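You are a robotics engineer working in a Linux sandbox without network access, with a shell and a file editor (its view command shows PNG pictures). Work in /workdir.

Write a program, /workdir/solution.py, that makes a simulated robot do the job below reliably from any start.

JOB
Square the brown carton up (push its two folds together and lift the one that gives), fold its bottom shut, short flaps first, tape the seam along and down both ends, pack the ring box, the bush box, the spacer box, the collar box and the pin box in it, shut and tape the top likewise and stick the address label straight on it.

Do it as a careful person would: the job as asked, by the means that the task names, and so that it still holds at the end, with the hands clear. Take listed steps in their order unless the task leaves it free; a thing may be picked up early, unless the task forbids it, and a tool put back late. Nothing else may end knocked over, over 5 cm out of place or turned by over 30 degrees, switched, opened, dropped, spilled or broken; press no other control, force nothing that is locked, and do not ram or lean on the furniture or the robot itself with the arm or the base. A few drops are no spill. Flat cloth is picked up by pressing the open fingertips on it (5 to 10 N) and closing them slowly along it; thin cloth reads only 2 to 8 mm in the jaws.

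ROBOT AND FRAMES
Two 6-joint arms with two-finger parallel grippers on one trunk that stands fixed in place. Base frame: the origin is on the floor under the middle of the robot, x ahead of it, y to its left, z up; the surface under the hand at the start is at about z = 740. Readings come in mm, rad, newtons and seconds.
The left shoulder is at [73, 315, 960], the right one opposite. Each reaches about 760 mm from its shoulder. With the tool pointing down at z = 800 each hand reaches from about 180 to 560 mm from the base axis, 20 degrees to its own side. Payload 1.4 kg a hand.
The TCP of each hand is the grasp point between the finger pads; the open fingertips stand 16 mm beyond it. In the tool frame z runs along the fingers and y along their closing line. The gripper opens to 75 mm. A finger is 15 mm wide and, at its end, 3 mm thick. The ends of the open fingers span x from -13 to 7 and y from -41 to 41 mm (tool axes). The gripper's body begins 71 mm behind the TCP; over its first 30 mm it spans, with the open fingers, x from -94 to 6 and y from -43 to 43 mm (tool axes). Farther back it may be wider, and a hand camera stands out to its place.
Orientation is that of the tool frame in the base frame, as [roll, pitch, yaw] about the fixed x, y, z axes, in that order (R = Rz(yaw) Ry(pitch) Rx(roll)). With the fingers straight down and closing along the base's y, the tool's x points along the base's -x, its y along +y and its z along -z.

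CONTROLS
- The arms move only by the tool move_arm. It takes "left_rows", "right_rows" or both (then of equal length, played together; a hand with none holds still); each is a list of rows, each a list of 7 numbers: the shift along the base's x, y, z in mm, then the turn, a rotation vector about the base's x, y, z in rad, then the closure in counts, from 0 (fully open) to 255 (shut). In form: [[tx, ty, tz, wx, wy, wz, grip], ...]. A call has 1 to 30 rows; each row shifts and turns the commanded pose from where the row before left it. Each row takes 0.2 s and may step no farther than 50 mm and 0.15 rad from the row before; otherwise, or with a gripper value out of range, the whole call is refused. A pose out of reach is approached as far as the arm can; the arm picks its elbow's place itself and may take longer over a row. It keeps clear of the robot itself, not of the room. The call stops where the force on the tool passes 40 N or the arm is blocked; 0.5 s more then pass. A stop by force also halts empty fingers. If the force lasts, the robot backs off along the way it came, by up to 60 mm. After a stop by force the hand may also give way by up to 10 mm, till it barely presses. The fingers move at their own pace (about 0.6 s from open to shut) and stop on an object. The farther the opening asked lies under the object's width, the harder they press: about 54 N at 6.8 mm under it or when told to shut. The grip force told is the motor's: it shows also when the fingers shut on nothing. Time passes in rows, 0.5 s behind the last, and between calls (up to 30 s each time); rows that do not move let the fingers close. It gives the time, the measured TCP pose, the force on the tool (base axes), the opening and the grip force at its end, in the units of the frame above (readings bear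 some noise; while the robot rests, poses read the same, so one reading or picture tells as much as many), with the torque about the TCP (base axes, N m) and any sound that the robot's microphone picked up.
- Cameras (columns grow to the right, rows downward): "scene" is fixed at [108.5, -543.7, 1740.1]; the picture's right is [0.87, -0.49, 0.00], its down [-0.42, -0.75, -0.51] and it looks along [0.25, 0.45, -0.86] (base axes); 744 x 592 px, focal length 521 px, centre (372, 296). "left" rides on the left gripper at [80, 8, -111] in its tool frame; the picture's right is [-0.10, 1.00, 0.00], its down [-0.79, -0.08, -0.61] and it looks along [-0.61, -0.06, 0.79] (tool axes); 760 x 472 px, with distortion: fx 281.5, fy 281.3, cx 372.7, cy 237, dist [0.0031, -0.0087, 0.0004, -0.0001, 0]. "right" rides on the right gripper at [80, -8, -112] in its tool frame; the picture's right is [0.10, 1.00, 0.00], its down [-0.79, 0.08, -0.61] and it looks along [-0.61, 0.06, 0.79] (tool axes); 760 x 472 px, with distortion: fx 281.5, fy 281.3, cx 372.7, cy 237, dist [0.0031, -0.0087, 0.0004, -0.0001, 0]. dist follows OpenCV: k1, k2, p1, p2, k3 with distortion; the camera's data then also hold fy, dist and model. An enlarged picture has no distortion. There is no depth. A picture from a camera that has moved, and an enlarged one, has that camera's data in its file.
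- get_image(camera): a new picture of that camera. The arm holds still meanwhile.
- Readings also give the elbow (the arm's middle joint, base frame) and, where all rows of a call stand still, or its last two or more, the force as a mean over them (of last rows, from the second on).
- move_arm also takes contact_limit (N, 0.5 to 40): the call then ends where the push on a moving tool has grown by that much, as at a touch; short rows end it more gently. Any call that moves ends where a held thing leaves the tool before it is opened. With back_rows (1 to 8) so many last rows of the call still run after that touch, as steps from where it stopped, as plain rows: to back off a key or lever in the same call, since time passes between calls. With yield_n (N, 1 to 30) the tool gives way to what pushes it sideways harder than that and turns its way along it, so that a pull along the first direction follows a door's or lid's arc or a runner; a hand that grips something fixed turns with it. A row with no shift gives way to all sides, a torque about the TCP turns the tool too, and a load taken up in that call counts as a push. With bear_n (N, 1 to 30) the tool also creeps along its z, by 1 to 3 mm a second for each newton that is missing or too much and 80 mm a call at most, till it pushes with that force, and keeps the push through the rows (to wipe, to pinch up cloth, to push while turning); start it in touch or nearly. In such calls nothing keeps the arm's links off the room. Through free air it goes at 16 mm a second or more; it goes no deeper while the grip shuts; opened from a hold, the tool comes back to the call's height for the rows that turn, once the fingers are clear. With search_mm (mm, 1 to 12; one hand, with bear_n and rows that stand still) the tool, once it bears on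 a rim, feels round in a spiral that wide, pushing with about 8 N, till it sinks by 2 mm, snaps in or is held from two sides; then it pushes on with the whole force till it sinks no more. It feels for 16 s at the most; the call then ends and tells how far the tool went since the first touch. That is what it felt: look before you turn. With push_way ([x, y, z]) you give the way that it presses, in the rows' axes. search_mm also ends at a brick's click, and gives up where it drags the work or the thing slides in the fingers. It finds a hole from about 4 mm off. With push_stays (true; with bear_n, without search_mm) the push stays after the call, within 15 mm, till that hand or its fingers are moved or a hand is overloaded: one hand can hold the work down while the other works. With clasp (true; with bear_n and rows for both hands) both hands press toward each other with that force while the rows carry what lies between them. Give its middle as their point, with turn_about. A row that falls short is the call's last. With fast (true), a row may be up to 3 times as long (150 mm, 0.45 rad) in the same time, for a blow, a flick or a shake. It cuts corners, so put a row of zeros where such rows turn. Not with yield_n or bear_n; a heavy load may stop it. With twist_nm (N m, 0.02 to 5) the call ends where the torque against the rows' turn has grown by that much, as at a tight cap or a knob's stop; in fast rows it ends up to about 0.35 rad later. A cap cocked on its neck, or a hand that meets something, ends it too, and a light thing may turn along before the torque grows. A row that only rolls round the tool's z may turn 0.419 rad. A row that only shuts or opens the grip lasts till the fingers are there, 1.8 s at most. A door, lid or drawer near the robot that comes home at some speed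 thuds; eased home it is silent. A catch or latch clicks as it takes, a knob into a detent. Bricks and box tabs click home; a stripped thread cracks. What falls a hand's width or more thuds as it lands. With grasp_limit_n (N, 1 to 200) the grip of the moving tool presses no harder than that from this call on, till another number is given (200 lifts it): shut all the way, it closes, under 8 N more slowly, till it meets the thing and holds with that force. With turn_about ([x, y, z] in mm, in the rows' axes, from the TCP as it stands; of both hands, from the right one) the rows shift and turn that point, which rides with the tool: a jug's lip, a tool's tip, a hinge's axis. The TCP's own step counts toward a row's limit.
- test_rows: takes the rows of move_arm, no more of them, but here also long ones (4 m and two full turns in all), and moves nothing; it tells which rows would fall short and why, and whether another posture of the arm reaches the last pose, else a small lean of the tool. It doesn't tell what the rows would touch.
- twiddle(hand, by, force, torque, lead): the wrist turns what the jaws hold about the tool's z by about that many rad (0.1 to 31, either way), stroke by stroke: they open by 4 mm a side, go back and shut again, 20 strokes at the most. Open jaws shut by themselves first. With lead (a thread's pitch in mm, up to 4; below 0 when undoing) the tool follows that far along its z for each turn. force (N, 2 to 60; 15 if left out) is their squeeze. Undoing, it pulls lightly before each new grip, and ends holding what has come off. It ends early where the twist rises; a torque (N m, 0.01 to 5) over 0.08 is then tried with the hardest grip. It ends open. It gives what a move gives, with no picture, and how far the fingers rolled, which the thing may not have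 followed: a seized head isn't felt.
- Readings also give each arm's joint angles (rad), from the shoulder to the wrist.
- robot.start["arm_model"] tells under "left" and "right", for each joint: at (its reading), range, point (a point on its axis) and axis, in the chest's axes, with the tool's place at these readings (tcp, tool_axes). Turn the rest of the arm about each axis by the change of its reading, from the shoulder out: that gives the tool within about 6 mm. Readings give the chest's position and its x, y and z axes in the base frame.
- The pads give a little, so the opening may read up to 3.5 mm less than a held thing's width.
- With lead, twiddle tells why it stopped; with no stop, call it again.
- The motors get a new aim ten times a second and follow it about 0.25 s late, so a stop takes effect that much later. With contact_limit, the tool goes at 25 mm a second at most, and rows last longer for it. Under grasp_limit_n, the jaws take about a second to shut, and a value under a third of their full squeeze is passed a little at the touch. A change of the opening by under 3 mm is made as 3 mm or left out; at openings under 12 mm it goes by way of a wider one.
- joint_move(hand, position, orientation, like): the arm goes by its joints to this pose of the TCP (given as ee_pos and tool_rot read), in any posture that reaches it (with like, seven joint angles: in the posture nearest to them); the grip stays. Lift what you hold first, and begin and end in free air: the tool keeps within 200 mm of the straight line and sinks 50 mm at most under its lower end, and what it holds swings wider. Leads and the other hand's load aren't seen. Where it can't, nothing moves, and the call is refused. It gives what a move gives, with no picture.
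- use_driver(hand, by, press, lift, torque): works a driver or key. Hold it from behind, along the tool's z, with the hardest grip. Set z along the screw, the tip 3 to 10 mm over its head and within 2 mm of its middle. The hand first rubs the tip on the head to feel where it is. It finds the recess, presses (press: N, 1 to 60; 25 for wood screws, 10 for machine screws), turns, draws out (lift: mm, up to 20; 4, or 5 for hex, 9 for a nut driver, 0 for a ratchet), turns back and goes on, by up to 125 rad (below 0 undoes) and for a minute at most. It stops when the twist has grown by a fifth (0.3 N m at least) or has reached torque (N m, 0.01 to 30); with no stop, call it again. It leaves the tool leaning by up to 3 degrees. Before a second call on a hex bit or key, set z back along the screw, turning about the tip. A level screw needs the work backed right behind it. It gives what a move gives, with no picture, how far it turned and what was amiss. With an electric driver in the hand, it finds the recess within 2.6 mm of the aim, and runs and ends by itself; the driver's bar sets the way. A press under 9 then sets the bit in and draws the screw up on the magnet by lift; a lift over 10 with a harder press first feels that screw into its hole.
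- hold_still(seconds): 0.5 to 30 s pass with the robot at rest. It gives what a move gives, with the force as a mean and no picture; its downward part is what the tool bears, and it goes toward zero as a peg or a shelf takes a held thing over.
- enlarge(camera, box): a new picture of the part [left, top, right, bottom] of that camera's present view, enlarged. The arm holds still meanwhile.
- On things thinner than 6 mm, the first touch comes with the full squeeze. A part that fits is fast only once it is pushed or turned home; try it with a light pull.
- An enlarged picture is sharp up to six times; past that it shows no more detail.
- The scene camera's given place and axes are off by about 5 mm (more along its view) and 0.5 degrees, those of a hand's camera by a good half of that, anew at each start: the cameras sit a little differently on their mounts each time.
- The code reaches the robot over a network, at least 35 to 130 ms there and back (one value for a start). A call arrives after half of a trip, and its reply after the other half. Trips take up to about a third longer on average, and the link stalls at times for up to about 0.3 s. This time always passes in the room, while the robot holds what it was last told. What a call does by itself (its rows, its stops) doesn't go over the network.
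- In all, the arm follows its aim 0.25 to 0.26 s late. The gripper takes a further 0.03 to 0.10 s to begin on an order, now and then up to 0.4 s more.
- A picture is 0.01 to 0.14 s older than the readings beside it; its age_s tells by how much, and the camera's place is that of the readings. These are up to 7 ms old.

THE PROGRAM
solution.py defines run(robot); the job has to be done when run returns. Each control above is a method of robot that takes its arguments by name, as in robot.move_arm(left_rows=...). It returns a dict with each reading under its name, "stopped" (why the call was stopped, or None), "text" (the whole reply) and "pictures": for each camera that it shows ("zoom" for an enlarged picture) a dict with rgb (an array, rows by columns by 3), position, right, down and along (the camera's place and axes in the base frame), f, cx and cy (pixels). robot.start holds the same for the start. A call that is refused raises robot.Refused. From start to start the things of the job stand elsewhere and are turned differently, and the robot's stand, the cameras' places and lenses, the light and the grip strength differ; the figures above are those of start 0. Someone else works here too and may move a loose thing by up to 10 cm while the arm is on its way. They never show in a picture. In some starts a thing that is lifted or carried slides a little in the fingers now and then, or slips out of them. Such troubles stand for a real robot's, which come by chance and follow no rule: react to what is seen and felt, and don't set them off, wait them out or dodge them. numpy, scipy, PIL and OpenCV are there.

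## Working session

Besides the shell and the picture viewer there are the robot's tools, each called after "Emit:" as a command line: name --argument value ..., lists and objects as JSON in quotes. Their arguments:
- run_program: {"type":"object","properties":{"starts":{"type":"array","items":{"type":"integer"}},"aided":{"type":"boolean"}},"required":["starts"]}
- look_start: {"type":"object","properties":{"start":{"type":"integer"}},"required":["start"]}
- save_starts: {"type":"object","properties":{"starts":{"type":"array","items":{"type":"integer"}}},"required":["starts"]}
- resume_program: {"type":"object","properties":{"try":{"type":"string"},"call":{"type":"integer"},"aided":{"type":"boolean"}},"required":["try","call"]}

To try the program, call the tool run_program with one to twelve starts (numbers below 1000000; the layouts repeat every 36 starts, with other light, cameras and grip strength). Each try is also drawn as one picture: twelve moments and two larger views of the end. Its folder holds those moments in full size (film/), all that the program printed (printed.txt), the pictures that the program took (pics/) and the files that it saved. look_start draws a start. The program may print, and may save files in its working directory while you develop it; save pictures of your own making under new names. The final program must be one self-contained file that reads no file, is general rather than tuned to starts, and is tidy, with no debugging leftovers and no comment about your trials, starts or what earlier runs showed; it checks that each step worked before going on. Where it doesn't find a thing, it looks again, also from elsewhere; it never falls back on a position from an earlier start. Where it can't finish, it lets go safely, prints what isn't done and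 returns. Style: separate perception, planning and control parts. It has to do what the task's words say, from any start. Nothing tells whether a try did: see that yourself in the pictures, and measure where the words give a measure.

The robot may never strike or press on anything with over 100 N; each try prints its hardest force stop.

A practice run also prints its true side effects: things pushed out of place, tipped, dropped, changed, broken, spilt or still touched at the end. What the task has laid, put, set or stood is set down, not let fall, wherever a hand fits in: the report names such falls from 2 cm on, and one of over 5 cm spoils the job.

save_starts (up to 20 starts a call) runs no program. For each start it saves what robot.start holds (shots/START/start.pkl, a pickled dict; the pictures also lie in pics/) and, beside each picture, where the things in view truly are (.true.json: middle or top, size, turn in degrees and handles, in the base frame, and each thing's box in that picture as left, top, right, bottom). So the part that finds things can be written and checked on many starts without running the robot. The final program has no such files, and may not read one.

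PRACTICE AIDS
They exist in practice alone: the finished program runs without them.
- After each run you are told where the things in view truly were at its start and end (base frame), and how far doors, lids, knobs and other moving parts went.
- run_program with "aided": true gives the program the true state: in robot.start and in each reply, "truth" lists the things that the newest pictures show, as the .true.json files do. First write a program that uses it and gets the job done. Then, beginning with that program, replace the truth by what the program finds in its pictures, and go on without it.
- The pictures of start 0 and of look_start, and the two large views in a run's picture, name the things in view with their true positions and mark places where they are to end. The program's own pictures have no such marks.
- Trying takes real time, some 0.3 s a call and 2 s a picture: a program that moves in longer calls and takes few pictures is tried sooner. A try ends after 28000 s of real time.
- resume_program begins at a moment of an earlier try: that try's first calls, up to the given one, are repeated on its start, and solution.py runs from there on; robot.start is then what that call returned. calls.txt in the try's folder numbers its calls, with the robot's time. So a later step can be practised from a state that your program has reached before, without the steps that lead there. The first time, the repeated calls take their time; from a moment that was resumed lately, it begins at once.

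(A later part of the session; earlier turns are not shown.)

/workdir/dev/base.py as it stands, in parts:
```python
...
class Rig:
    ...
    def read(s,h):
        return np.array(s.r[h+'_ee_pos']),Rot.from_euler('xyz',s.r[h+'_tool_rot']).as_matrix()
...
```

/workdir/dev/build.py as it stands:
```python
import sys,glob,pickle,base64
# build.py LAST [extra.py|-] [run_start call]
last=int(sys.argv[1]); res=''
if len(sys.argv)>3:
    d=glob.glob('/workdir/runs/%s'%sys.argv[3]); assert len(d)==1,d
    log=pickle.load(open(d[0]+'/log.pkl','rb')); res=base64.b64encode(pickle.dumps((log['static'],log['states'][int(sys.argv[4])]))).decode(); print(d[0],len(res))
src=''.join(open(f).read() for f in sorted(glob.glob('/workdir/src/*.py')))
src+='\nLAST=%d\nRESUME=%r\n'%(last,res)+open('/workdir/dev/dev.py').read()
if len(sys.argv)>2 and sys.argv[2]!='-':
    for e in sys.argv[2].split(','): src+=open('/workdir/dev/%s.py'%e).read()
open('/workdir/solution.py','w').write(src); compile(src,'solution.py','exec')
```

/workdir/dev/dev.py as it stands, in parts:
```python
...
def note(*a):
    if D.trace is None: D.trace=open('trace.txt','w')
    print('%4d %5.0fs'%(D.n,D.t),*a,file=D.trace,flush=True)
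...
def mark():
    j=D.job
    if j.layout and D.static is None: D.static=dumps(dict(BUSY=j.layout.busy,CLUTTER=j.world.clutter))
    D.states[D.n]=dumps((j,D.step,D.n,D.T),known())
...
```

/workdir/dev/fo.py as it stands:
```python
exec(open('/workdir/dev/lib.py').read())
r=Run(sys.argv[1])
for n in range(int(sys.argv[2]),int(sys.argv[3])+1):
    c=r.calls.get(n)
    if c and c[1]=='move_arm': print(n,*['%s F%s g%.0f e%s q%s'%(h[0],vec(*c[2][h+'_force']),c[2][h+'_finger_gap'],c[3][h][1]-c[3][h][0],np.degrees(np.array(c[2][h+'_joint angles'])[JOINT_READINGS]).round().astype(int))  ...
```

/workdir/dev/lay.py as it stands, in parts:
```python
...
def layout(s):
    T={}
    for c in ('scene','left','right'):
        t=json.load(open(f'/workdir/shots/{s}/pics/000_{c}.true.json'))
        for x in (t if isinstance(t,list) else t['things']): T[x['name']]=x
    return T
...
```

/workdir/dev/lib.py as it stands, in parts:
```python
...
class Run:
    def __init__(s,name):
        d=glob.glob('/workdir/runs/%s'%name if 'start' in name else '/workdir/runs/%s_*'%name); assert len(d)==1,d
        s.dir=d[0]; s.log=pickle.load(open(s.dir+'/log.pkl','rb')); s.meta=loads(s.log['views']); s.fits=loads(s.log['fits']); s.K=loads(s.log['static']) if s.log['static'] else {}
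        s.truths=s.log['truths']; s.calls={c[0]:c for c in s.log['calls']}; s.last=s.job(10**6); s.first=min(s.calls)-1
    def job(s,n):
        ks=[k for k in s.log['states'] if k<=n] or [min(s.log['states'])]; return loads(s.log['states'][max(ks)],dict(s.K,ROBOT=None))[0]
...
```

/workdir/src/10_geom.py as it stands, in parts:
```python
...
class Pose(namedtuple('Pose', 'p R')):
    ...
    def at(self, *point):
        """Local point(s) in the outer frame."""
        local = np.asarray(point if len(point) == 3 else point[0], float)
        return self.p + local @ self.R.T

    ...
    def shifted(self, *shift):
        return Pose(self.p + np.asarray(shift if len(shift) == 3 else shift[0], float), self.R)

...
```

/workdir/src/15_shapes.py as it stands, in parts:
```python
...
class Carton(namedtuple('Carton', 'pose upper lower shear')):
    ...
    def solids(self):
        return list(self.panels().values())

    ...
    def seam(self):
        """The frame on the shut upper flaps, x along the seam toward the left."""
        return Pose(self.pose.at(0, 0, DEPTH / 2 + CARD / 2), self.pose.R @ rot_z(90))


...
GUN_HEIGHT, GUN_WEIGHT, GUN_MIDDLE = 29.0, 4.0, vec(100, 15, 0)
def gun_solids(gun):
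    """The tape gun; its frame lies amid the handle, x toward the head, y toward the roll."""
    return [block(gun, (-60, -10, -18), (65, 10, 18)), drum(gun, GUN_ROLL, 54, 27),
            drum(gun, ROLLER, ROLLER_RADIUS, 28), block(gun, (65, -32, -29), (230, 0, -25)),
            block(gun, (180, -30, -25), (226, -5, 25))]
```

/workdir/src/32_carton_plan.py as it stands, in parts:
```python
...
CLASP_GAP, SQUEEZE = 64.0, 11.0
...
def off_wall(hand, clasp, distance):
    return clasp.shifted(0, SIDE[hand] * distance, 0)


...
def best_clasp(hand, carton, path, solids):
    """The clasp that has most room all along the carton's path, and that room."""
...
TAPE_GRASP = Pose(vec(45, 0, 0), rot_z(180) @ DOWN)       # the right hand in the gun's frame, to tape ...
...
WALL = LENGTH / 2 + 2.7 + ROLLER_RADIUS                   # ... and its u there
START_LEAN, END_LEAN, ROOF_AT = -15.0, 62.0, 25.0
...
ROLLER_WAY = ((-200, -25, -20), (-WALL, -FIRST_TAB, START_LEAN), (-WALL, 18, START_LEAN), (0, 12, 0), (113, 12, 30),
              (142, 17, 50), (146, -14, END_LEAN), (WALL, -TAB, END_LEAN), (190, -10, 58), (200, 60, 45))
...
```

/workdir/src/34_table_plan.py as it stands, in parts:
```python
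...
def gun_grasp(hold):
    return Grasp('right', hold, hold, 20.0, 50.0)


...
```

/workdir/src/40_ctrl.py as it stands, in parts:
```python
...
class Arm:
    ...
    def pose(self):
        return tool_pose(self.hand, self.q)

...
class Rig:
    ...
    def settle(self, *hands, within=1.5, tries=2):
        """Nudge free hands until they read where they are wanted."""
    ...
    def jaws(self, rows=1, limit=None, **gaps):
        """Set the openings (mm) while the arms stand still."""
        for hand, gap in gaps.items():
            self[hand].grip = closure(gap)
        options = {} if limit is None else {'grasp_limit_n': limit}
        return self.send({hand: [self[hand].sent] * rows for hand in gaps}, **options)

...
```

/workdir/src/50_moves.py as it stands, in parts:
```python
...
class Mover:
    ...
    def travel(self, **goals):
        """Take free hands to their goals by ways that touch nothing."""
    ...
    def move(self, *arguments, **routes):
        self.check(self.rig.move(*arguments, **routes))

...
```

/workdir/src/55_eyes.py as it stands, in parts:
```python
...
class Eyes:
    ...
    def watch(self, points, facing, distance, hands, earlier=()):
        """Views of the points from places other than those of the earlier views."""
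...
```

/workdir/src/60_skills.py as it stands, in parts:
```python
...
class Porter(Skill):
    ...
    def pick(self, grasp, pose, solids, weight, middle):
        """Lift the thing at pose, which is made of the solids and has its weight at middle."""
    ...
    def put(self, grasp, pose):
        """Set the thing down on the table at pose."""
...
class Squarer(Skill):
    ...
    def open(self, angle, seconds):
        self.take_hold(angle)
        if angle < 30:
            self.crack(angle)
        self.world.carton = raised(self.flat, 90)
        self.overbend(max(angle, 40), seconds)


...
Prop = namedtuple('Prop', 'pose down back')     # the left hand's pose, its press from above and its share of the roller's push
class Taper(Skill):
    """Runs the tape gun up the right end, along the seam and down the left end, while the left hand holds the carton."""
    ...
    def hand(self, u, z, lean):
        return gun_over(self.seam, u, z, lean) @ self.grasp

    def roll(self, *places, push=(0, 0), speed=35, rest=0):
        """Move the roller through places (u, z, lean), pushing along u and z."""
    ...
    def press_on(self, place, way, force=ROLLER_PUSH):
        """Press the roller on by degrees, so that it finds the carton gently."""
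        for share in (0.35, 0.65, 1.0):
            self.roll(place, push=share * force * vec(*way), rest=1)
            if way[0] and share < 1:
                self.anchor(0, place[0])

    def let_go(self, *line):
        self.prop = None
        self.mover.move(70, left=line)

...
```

View /workdir/view/a.png

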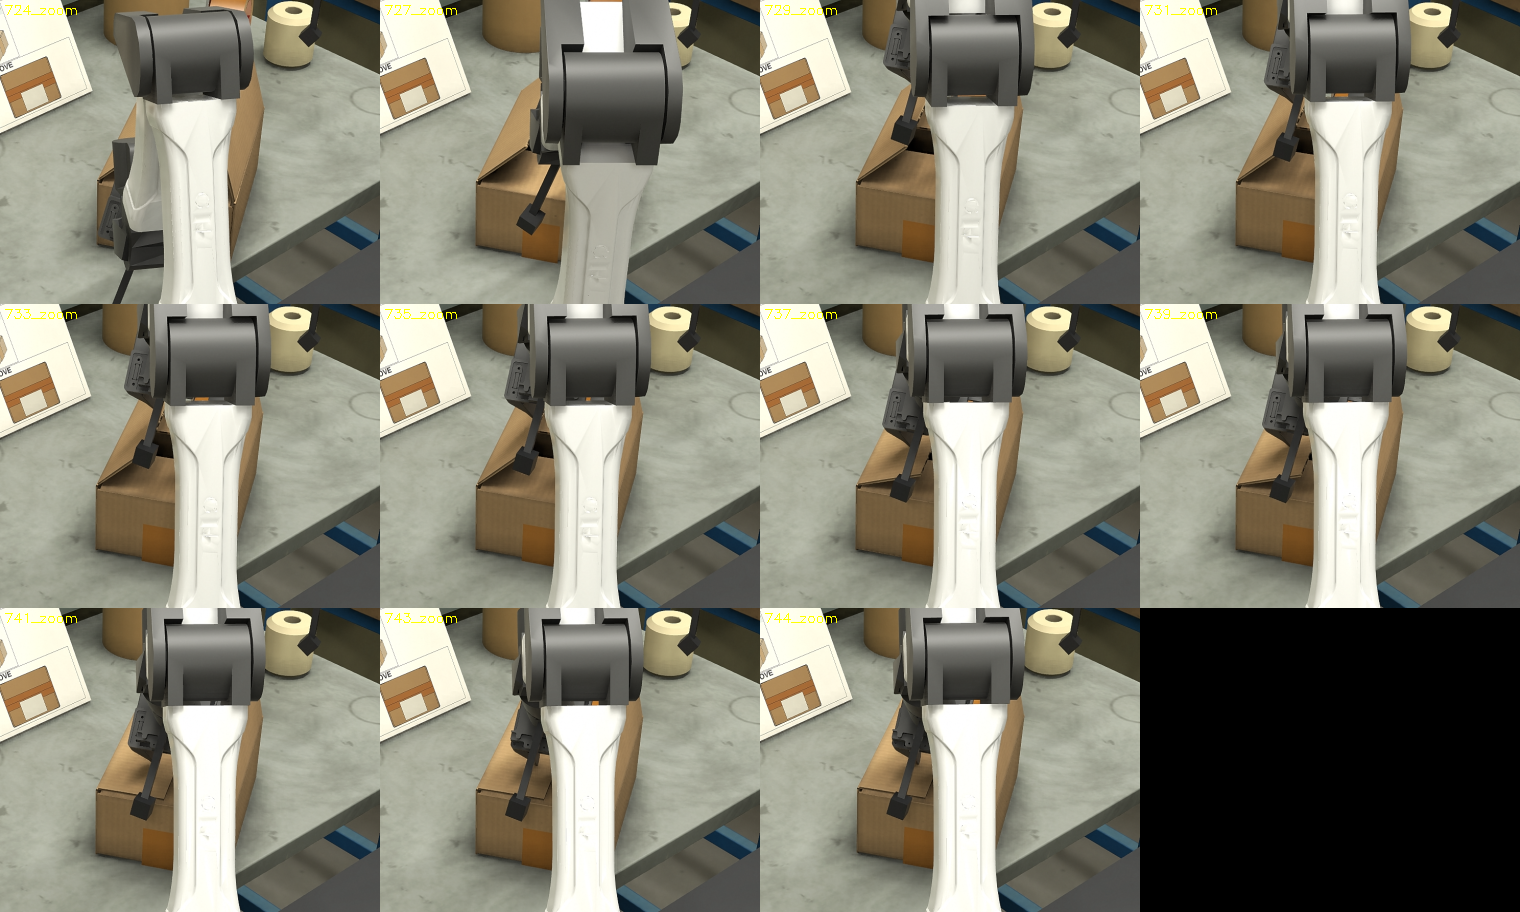

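```bash
cd /workdir && python3 - <<'EOF'
s=open('/workdir/dev/lib.py').read()
s=s.replace("s.last=s.job(10**6)","s.last=s.job(10**6) if s.log['states'] else None")
open('/workdir/dev/lib.py','w').write(s)
EOF
python3 dev/fo.py 084 636 652 right; python3 dev/fo.py 079 313 317 right; cat > dev/x4.py <<'EOF'
def extra(job):
    mark()
    job.pick('gun',gun_grasp(TAPE_GRASP),job.world.gun,gun_solids(job.world.gun),GUN_WEIGHT,job.world.gun.at(GUN_MIDDLE))
    s=Taper(job.mover,16); carton=s.world.carton; seam=s.seam
    clasp,_=best_clasp('left',carton,[carton.pose],s.world.solids('carton'))
    away,close,on=(carton.pose@off_wall('left',clasp,d) for d in (28,7,0))
    s.rig.jaws(left=CLASP_GAP)
    s.mover.travel(right=s.hand(*ROLLER_WAY[0]),left=away)
    s.mover.move(70,left=close)
    for w,F,speed in ((-52,7,35),(0,11,35),(52,7,15)):
        s.seam=seam.shifted(w*seam.R[:,1]); s.prop=Prop(on,0,0.9); note('STRIP',w,F,speed)
        s.roll((-155,-72,START_LEAN),speed=70); s.rig.settle('right')
        s.press_on((-WALL,-72,START_LEAN),(1,0),F)
        for z in (-52,-32,-10): s.roll((-WALL,z,START_LEAN),push=(F,0),speed=speed)
        s.roll((-WALL-3,-10,START_LEAN)); s.roll((-230,20,START_LEAN),speed=70)
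    s.let_go(away)
    job.put('right',job.layout.gun_rest)
    pts=seam.at(np.array([(-123,w,-z) for w in (-80,0,80) for z in (0,50,100)]))
    job.eyes.watch(pts,-seam.R[:,0],260,['right'])
    raise RuntimeError('end')
EOF
python3 dev/build.py 14 m0,x4 083_start1 622
```

```text
636 r F[ 9.1 -5.2 -6.9] g22 e[ 1.3 -1.8 -5.3] q[-11  31 125 -70  46  16]
637 r F[ 2.7 -3.2 -6.9] g22 e[ 0.1  0.7 -5.4] q[-11  31 125 -70  46  16]
638 r F[ 8.4 -7.2 -6.6] g22 e[ 0.9 -0.  -5.1] q[-11  31 125 -70  46  16]
639 r F[ 3.8 -6.  -9.8] g22 e[  1.2   1.4 -10.2] q[-11  21 122 -56  46  17]
640 r F[ 0.1  1.5 -9.8] g22 e[ 0.7 -1.4 -8.2] q[-12  20 122 -55  46  16]
641 r F[1.4 0.3 0. ] g22 e[ 0.5 -0.7 -2.7] q[-12  31 124 -69  45  16]
642 r F[ 7.9 -5.1 -8.3] g22 e[ 0.9 -1.3 -6. ] q[-11  31 126 -71  46  16]
643 r F[ 7.  -5.9 -8.5] g22 e[ 0.5 -0.5 -5.7] q[-11  31 126 -70  46  16]
644 r F[ 6.2 -8.  -7.6] g22 e[ 0.4  0.2 -5.4] q[-11  31 126 -70  46  16]
645 r F[  4.9  -6.2 -10.1] g22 e[ 0.2  2.1 -9.6] q[-10  20 122 -55  46  16]
646 r F[ 1.1  0.1 -9.3] g22 e[ 0.6 -3.2 -8.8] q[-12  20 122 -56  46  16]
647 r F[1.8 0.  0.3] g22 e[ 1.  -0.4 -1.7] q[-12  31 124 -69  45  16]
648 r F[ 8.3 -6.8 -8.9] g22 e[ 1.7 -3.9 -4.6] q[-11  30 126 -71  46  16]
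649 r F[-2.2 -2.7 -2.1] g22 e[-0.5  1.2 -2. ] q[-11  31 125 -70  45  17]
650 r F[ 11.1 -11.5  -7.5] g22 e[ 0.3  1.6 -0.3] q[-10  30 126 -70  45  17]
651 r F[  5.8  -9.  -10.4] g23 e[ -0.5   3.4 -11.5] q[-10  20 122 -55  45  17]
652 r F[ 7.9 -1.9 -6.4] g22 e[ 2.5 -2.  -3.5] q[-10  19 123 -56  47  15]
313 r F[12.8 -4.6 -5.6] g22 e[ 1.8 -1.  -6.9] q[-12  37  88 -39  31  15]
314 r F[13.2 -6.2 -5.2] g22 e[ 1.5 -0.7 -7.2] q[-12  37  88 -38  31  15]
315 r F[13.6 -7.8 -4.6] g22 e[ 1.5 -0.1 -7.4] q[-11  37  88 -38  31  15]
316 r F[ 4.9 -6.2 -9.8] g22 e[  2.3   1.3 -12.1] q[-11  34  79 -25  31  15]
317 r F[-0.4  0.2 -8.1] g22 e[ 1.6 -1.8 -8. ] q[-12  34  79 -26  31  15]
/workdir/runs/083_start1 105008
```

```bash
cd /workdir && ls && cat dev/x4.py && wc -l src/*.py && cat dev/dev.py
```

```text
bak
dev
pics
runs
shots
solution.py
src
start0
view
def extra(job):
    mark()
    job.pick('gun',gun_grasp(TAPE_GRASP),job.world.gun,gun_solids(job.world.gun),GUN_WEIGHT,job.world.gun.at(GUN_MIDDLE))
    s=Taper(job.mover,16); carton=s.world.carton; seam=s.seam
    clasp,_=best_clasp('left',carton,[carton.pose],s.world.solids('carton'))
    away,close,on=(carton.pose@off_wall('left',clasp,d) for d in (28,7,0))
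    s.rig.jaws(left=CLASP_GAP)
    s.mover.travel(right=s.hand(*ROLLER_WAY[0]),left=away)
    s.mover.move(70,left=close)
    for w,F,speed in ((-52,7,35),(0,11,35),(52,7,15)):
        s.seam=seam.shifted(w*seam.R[:,1]); s.prop=Prop(on,0,0.9); note('STRIP',w,F,speed)
        s.roll((-155,-72,START_LEAN),speed=70); s.rig.settle('right')
        s.press_on((-WALL,-72,START_LEAN),(1,0),F)
        for z in (-52,-32,-10): s.roll((-WALL,z,START_LEAN),push=(F,0),speed=speed)
        s.roll((-WALL-3,-10,START_LEAN)); s.roll((-230,20,START_LEAN),speed=70)
    s.let_go(away)
    job.put('right',job.layout.gun_rest)
    pts=seam.at(np.array([(-123,w,-z) for w in (-80,0,80) for z in (0,50,100)]))
    job.eyes.watch(pts,-seam.R[:,0],260,['right'])
    raise RuntimeError('end')
   205 src/10_geom.py
   248 src/15_shapes.py
   182 src/20_views.py
   214 src/22_fitting.py
   148 src/24_things.py
   129 src/26_carton.py
    30 src/28_world.py
   143 src/30_plan.py
   283 src/32_carton_plan.py
   217 src/34_table_plan.py
   259 src/40_ctrl.py
   116 src/50_moves.py
   166 src/55_eyes.py
   400 src/60_skills.py
   304 src/70_job.py
  3044 total

# ---------------- dev only
import pickle, base64, os, sys, io, zlib, time, traceback
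np.set_printoptions(precision=1, suppress=True, linewidth=200)
def plain(o):
    if isinstance(o,Pose): return ('POSE',o.p,o.R)
    if isinstance(o,(Block,Drum)): return [plain(v) for v in o]
    if isinstance(o,dict): return {k:plain(v) for k,v in o.items()}
    if isinstance(o,list): return [plain(v) for v in o]
    return o
def unplain(o):
    if isinstance(o,tuple) and len(o)==3 and isinstance(o[0],str) and o[0]=='POSE': return Pose(o[1],o[2])
    if isinstance(o,dict): return {k:unplain(v) for k,v in o.items()}
    if isinstance(o,list): return [unplain(v) for v in o]
    return o
_G=globals()
def dumps(o,known={}):
    ids={id(v):k for k,v in _G.items() if (isinstance(v,type) and getattr(v,'__module__',None)==Pose.__module__) or k in('TAPE_GRASP','CARRY_GRASP')}
    ids.update({id(v):k for k,v in known.items() if v is not None})
    class P(pickle.Pickler):
        def persistent_id(s,x): return ids.get(id(x))
        def reducer_override(s,x): return (Relief,(x.corner,x.cell,x.heights)) if isinstance(x,Relief) else NotImplemented
    f=io.BytesIO(); P(f,4).dump(o); return zlib.compress(f.getvalue())
def loads(b,known={}):
    class U(pickle.Unpickler):
        def persistent_load(s,k): return known[k] if k in known else _G[k]
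    return U(io.BytesIO(zlib.decompress(b))).load()
class D: n=0; t=0; T={}; calls=[]; views=[]; states={}; fits=[]; job=None; step=0; static=None; truths={}; fresh={}; trace=None
def note(*a):
    if D.trace is None: D.trace=open('trace.txt','w')
    print('%4d %5.0fs'%(D.n,D.t),*a,file=D.trace,flush=True)
def known():
    j=D.job; return dict(ROBOT=j.rig.robot,BUSY=j.layout and j.layout.busy,CLUTTER=j.world.clutter if j.layout else None)
def mark():
    j=D.job
    if j.layout and D.static is None: D.static=dumps(dict(BUSY=j.layout.busy,CLUTTER=j.world.clutter))
    D.states[D.n]=dumps((j,D.step,D.n,D.T),known())
def wrapm(cls,name,before=None,after=None):
    f=getattr(cls,name)
    def g(s,*a,**k):
        if before: before(s,*a,**k)
        r=f(s,*a,**k)
        if after: after(s,r,*a,**k)
        return r
    setattr(cls,name,g)
def brief(T):
    short=lambda k: ''.join(w[0] for w in k.split()[2:4])
    return ' '.join('%s=%.0f'%(short(k),t['now']) for k,t in sorted(T.items(),key=lambda a:a[0].split()[3:4]+a[0].split()[2:3]) if 'now' in t)
def gauge(p):
    j=D.job; g=getattr(j,'gauge',None); return vec(*p) if g is None else g.at(vec(*p))
def install():
    def called(s,r,name,**a):
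        if name=='test_rows': D.n+=TESTN; note('  test',r['text'][:200]); return
        D.n+=1; D.t=r.get('time_s',D.t); D.t0=getattr(D,'t0',None) or D.t
        if D.t-D.t0>CAP or D.troubles>MAXT: raise RuntimeError('dev cap')
        T={t['name']:t for t in r.get('truth') or []}
        if name in('get_image','enlarge'): D.T.update(T); D.truths[D.n]=T; D.fresh.update(T)
        elif name!='get_image': D.fresh={}
        D.calls.append((D.n,name,{k:v for k,v in r.items() if k not in('pictures','truth')},{h:(s[h].aim.p,s[h].pose.p) for h in SIDE}))
        for l in (r.get('text') or '').split('\n'):
            if 'out of reach' in l or l.startswith('heard'): note('  !',l[:160])
        if r.get('stopped'): note('  !! stopped',r['stopped'],*[(h,s[h].force,s[h].pose.p-s[h].aim.p) for h in SIDE])
    wrapm(Rig,'call',after=called)
    def looked(s,V,*hands):
        for i,v in enumerate(V): v.n=D.n-len(V)+i+1; D.views.append(v)
    wrapm(Rig,'look',after=looked)
    def moving(s,speed=0,turn=0,push=None,rest=0,**routes):
        for h,r in routes.items():
            for p in ([r] if isinstance(r,Pose) else r):
                q,m=solve_arm(h,p)
                if m<0.5: note('  !! reach',h,p.p,q,round(m,1)); break
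    wrapm(Rig,'move',before=moving)
    f=find_carton
    def fc(views,guesses,loose,hiders=()):
        t=time.process_time(); c,fit=f(views,guesses,loose,hiders); D.fits.append(([v.n for v in views],guesses,loose,hiders,c,fit)); T=D.fresh; e=''
        if 'brown carton' in T and 'brown carton back wall' in T: e='err %s'%(c.pose.p-gauge((vec(*T['brown carton']['centre'])+T['brown carton back wall']['centre'])/2))
        note('carton',c.place,'z %.0f up %.2f shear %.1f'%(c.pose.p[2],c.pose.R[2,2],c.shear),' '.join('%s=%.0f'%(k[0],c.upper[k]) for k in('left','right','near','far')),'fit %.2f'%fit,'moved',c.place-guesses[0].place,e,'|',brief(T),'%.1fs'%(time.process_time()-t)); return c,fit
    _G['find_carton']=fc
    def tell(name,pose,dyaw=0,off=(0,0,0),period=180):
        t=D.fresh.get(name); j=D.job
        note(name,pose.p,'%.0f'%pose.yaw,*(['err',pose.at(off)-gauge(t['centre']),'%.1f'%wrap(pose.yaw-t['yaw']-dyaw-getattr(j,'gauge',ORIGIN).yaw,period),'tilt',t.get('tilt')] if t else []))
        mark()
    wrapm(Eyes,'locate_box',after=lambda s,r,name,*a: tell(name,s.world.boxes[name].pose,0,period=90))
    wrapm(Eyes,'locate_gun',after=lambda s,r: tell('red tape gun',s.world.gun,0,(93,17.5,0)))
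    wrapm(Eyes,'locate_label',after=lambda s,r: tell('address label',s.world.label,90))
    wrapm(Eyes,'locate_carton',after=lambda s,r,*a,**k: mark())
    def surveyed(s,r):
        W=s.world; P=[(b.pose.p,vec(*D.T[n]['centre'])) for n,b in W.boxes.items() if n in D.T]
        if P:
            P+=[(W.label.p,vec(*D.T['address label']['centre']))]; A,B=np.array(P)[:,0],np.array(P)[:,1]; a,b=A-A.mean(0),B-B.mean(0)
            R=rot_z(deg(math.atan2((b[:,0]*a[:,1]-b[:,1]*a[:,0]).sum(),(b[:,:2]*a[:,:2]).sum()))); D.job.gauge=Pose(A.mean(0)-R@B.mean(0),R); note('gauge',D.job.gauge.p,D.job.gauge.yaw,np.abs(D.job.gauge.at(B)-A).max())
        note('flat',flat_frame(W.carton).p,'%.1f'%flat_frame(W.carton).yaw,'gun',W.gun.p,W.gun.yaw,'label',W.label.p,{n:b.pose.p[:2] for n,b in W.boxes.items()})
    wrapm(Eyes,'survey',after=surveyed)
    wrapm(Job,'look_over',after=lambda s,r: note('layout',*[getattr(s.layout,k) for k in 'squaring folding bottom tipping packing top'.split()],s.layout.gun_rest.p,s.layout.gun_rest.yaw))
    def arg(a): return '%s/%.0f'%(a.p,a.yaw) if isinstance(a,Pose) else '%s lean %.0f gap %.0f'%(a.hand,deg(math.acos(-a.hold.R[2,2])),a.gap) if isinstance(a,Grasp) else '' if isinstance(a,list) and a and not isinstance(a[0],str) else str(a)
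    for cls,names in ((Porter,'pick put pack'),(Squarer,'drag take_hold crack overbend'),(Folder,'crease_shorts shut_long spread shut_over_goods'),(Taper,'hold_flaps first_end along_seam second_end'),(Labeller,'peel bring stick'),(Mover,'carry recover')):
        for n in names.split():
            if hasattr(cls,n): wrapm(cls,n,before=lambda s,*a,n=n,**k: note('>',n,*[arg(x) for x in a]))
    wrapm(Taper,'roll',after=lambda s,r,*a,**k: note('   roll',a[-1],k.get('push',''),s.roller))
    wrapm(Porter,'pick',after=lambda s,r,g,*a: note('   gap %.1f'%s.rig[g.hand].opening))
    wrapm(Squarer,'squeeze',after=lambda s,r,*a,**k: note('   squeeze',a[0][-1],a[1],*[s.flat.local(s.rig[h].pose.p)-s.flat.local(s.rig[h].aim.p) for h in SIDE]))
    ts=tape_share; _G['tape_share']=lambda t: (note('   tape share %.2f'%ts(t)),ts(t))[1]
    def recovering(s): note('TROUBLE',sys.exc_info()[1] or '')
    _G['print']=lambda *a,**k: (_print(*a,**k), 'file' in k or (note('PRINT',*a),setattr(D,'troubles',D.troubles+1)))
_print=print
def save():
    V={v.n:(v.hand,v.read,v.bend,v.gap,v.pose,v.arms) for v in D.views}
    pickle.dump(dict(static=D.static,states=D.states,calls=D.calls,truths=D.truths,views=dumps(V),fits=dumps([(*f[:3],[],*f[4:]) for f in D.fits])),open('log.pkl','wb'))
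def snap(cam='scene',X=None,rr=260):
    rig=D.job.rig
    if X is None: return rig.call('get_image',camera=cam)
    p=D.job.scene; d=np.array(X,float)-p['position']; z=d@p['along']; u=p['cx']+p['f']*(d@p['right'])/z; v=p['cy']+p['f']*(d@p['down'])/z; h=rr*p['f']/z; W,H=744,592
    rig.call('enlarge',camera='scene',box=[int(max(0,u-h*W/H)),int(max(0,v-h)),int(min(W,u+h*W/H)),int(min(H,v+h))])
TESTN=1; CAP=2500; MAXT=3; D.troubles=0
def extra(job): pass
def run(robot):
    install()
    if RESUME:
        static,state=pickle.loads(base64.b64decode(RESUME)); D.static=static; K=loads(static) if static else {}
        D.job,D.step,D.n,D.T=loads(state,dict(K,ROBOT=robot))
    else:
        D.job=Job(robot); D.job.scene={k:v for k,v in robot.start['pictures']['scene'].items() if k!='rgb'}
    job=D.job; steps=job.steps()
    try:
        extra(job)
        while D.step<min(LAST+1,len(steps)):
            note('==',D.step,steps[D.step][0]); mark()
            if not job.attempt(*steps[D.step]): print('FAILED',steps[D.step][0]); break
            D.step+=1
        else:
            mark()
            if D.step==len(steps): job.attempt('clear',job.finish); print('All done.')
    except Exception: print(traceback.format_exc()[-900:])
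    save()
def state():
    T=D.fresh; c=D.job.world.carton; W=[(k.split()[2][0],c.pose.local(gauge(t['centre'])),t.get('tilt')) for k,t in T.items() if k.endswith(('left wall','right wall','back wall'))]
    note('      #',*['%s%s'%w[:2] for w in sorted(W,key=lambda w:w[0])],brief(T),*['%s %s'%(h[0].upper(),c.rim.local(D.job.rig[h].pose.at(TIP))) for h in SIDE])
def filming(cls,name,rows=4,rr=230,X=None):
    "take scene pictures all through that method"
    def on(s,*a,**k): D.film=(rows,rr,X)
    def off(s,r,*a,**k): D.film=None
    wrapm(cls,name,before=on,after=off)
D.film=None; _send=Rig.send
def send(s,commands,**o):
    if not D.film: return _send(s,commands,**o)
    rows,rr,X=D.film; n=len(next(iter(commands.values()))); heard=''
    for i in range(0,n,rows):
        ok=_send(s,{h:c[i:i+rows] for h,c in commands.items()},**o); heard+=s.heard; stopped=s.stopped
        if n>1: snap(X=D.job.world.carton.pose.p+50*UP if X is None else X(),rr=rr); state()
        s.heard,s.stopped=heard,stopped
        if not ok: return False
    return True
Rig.send=send
```

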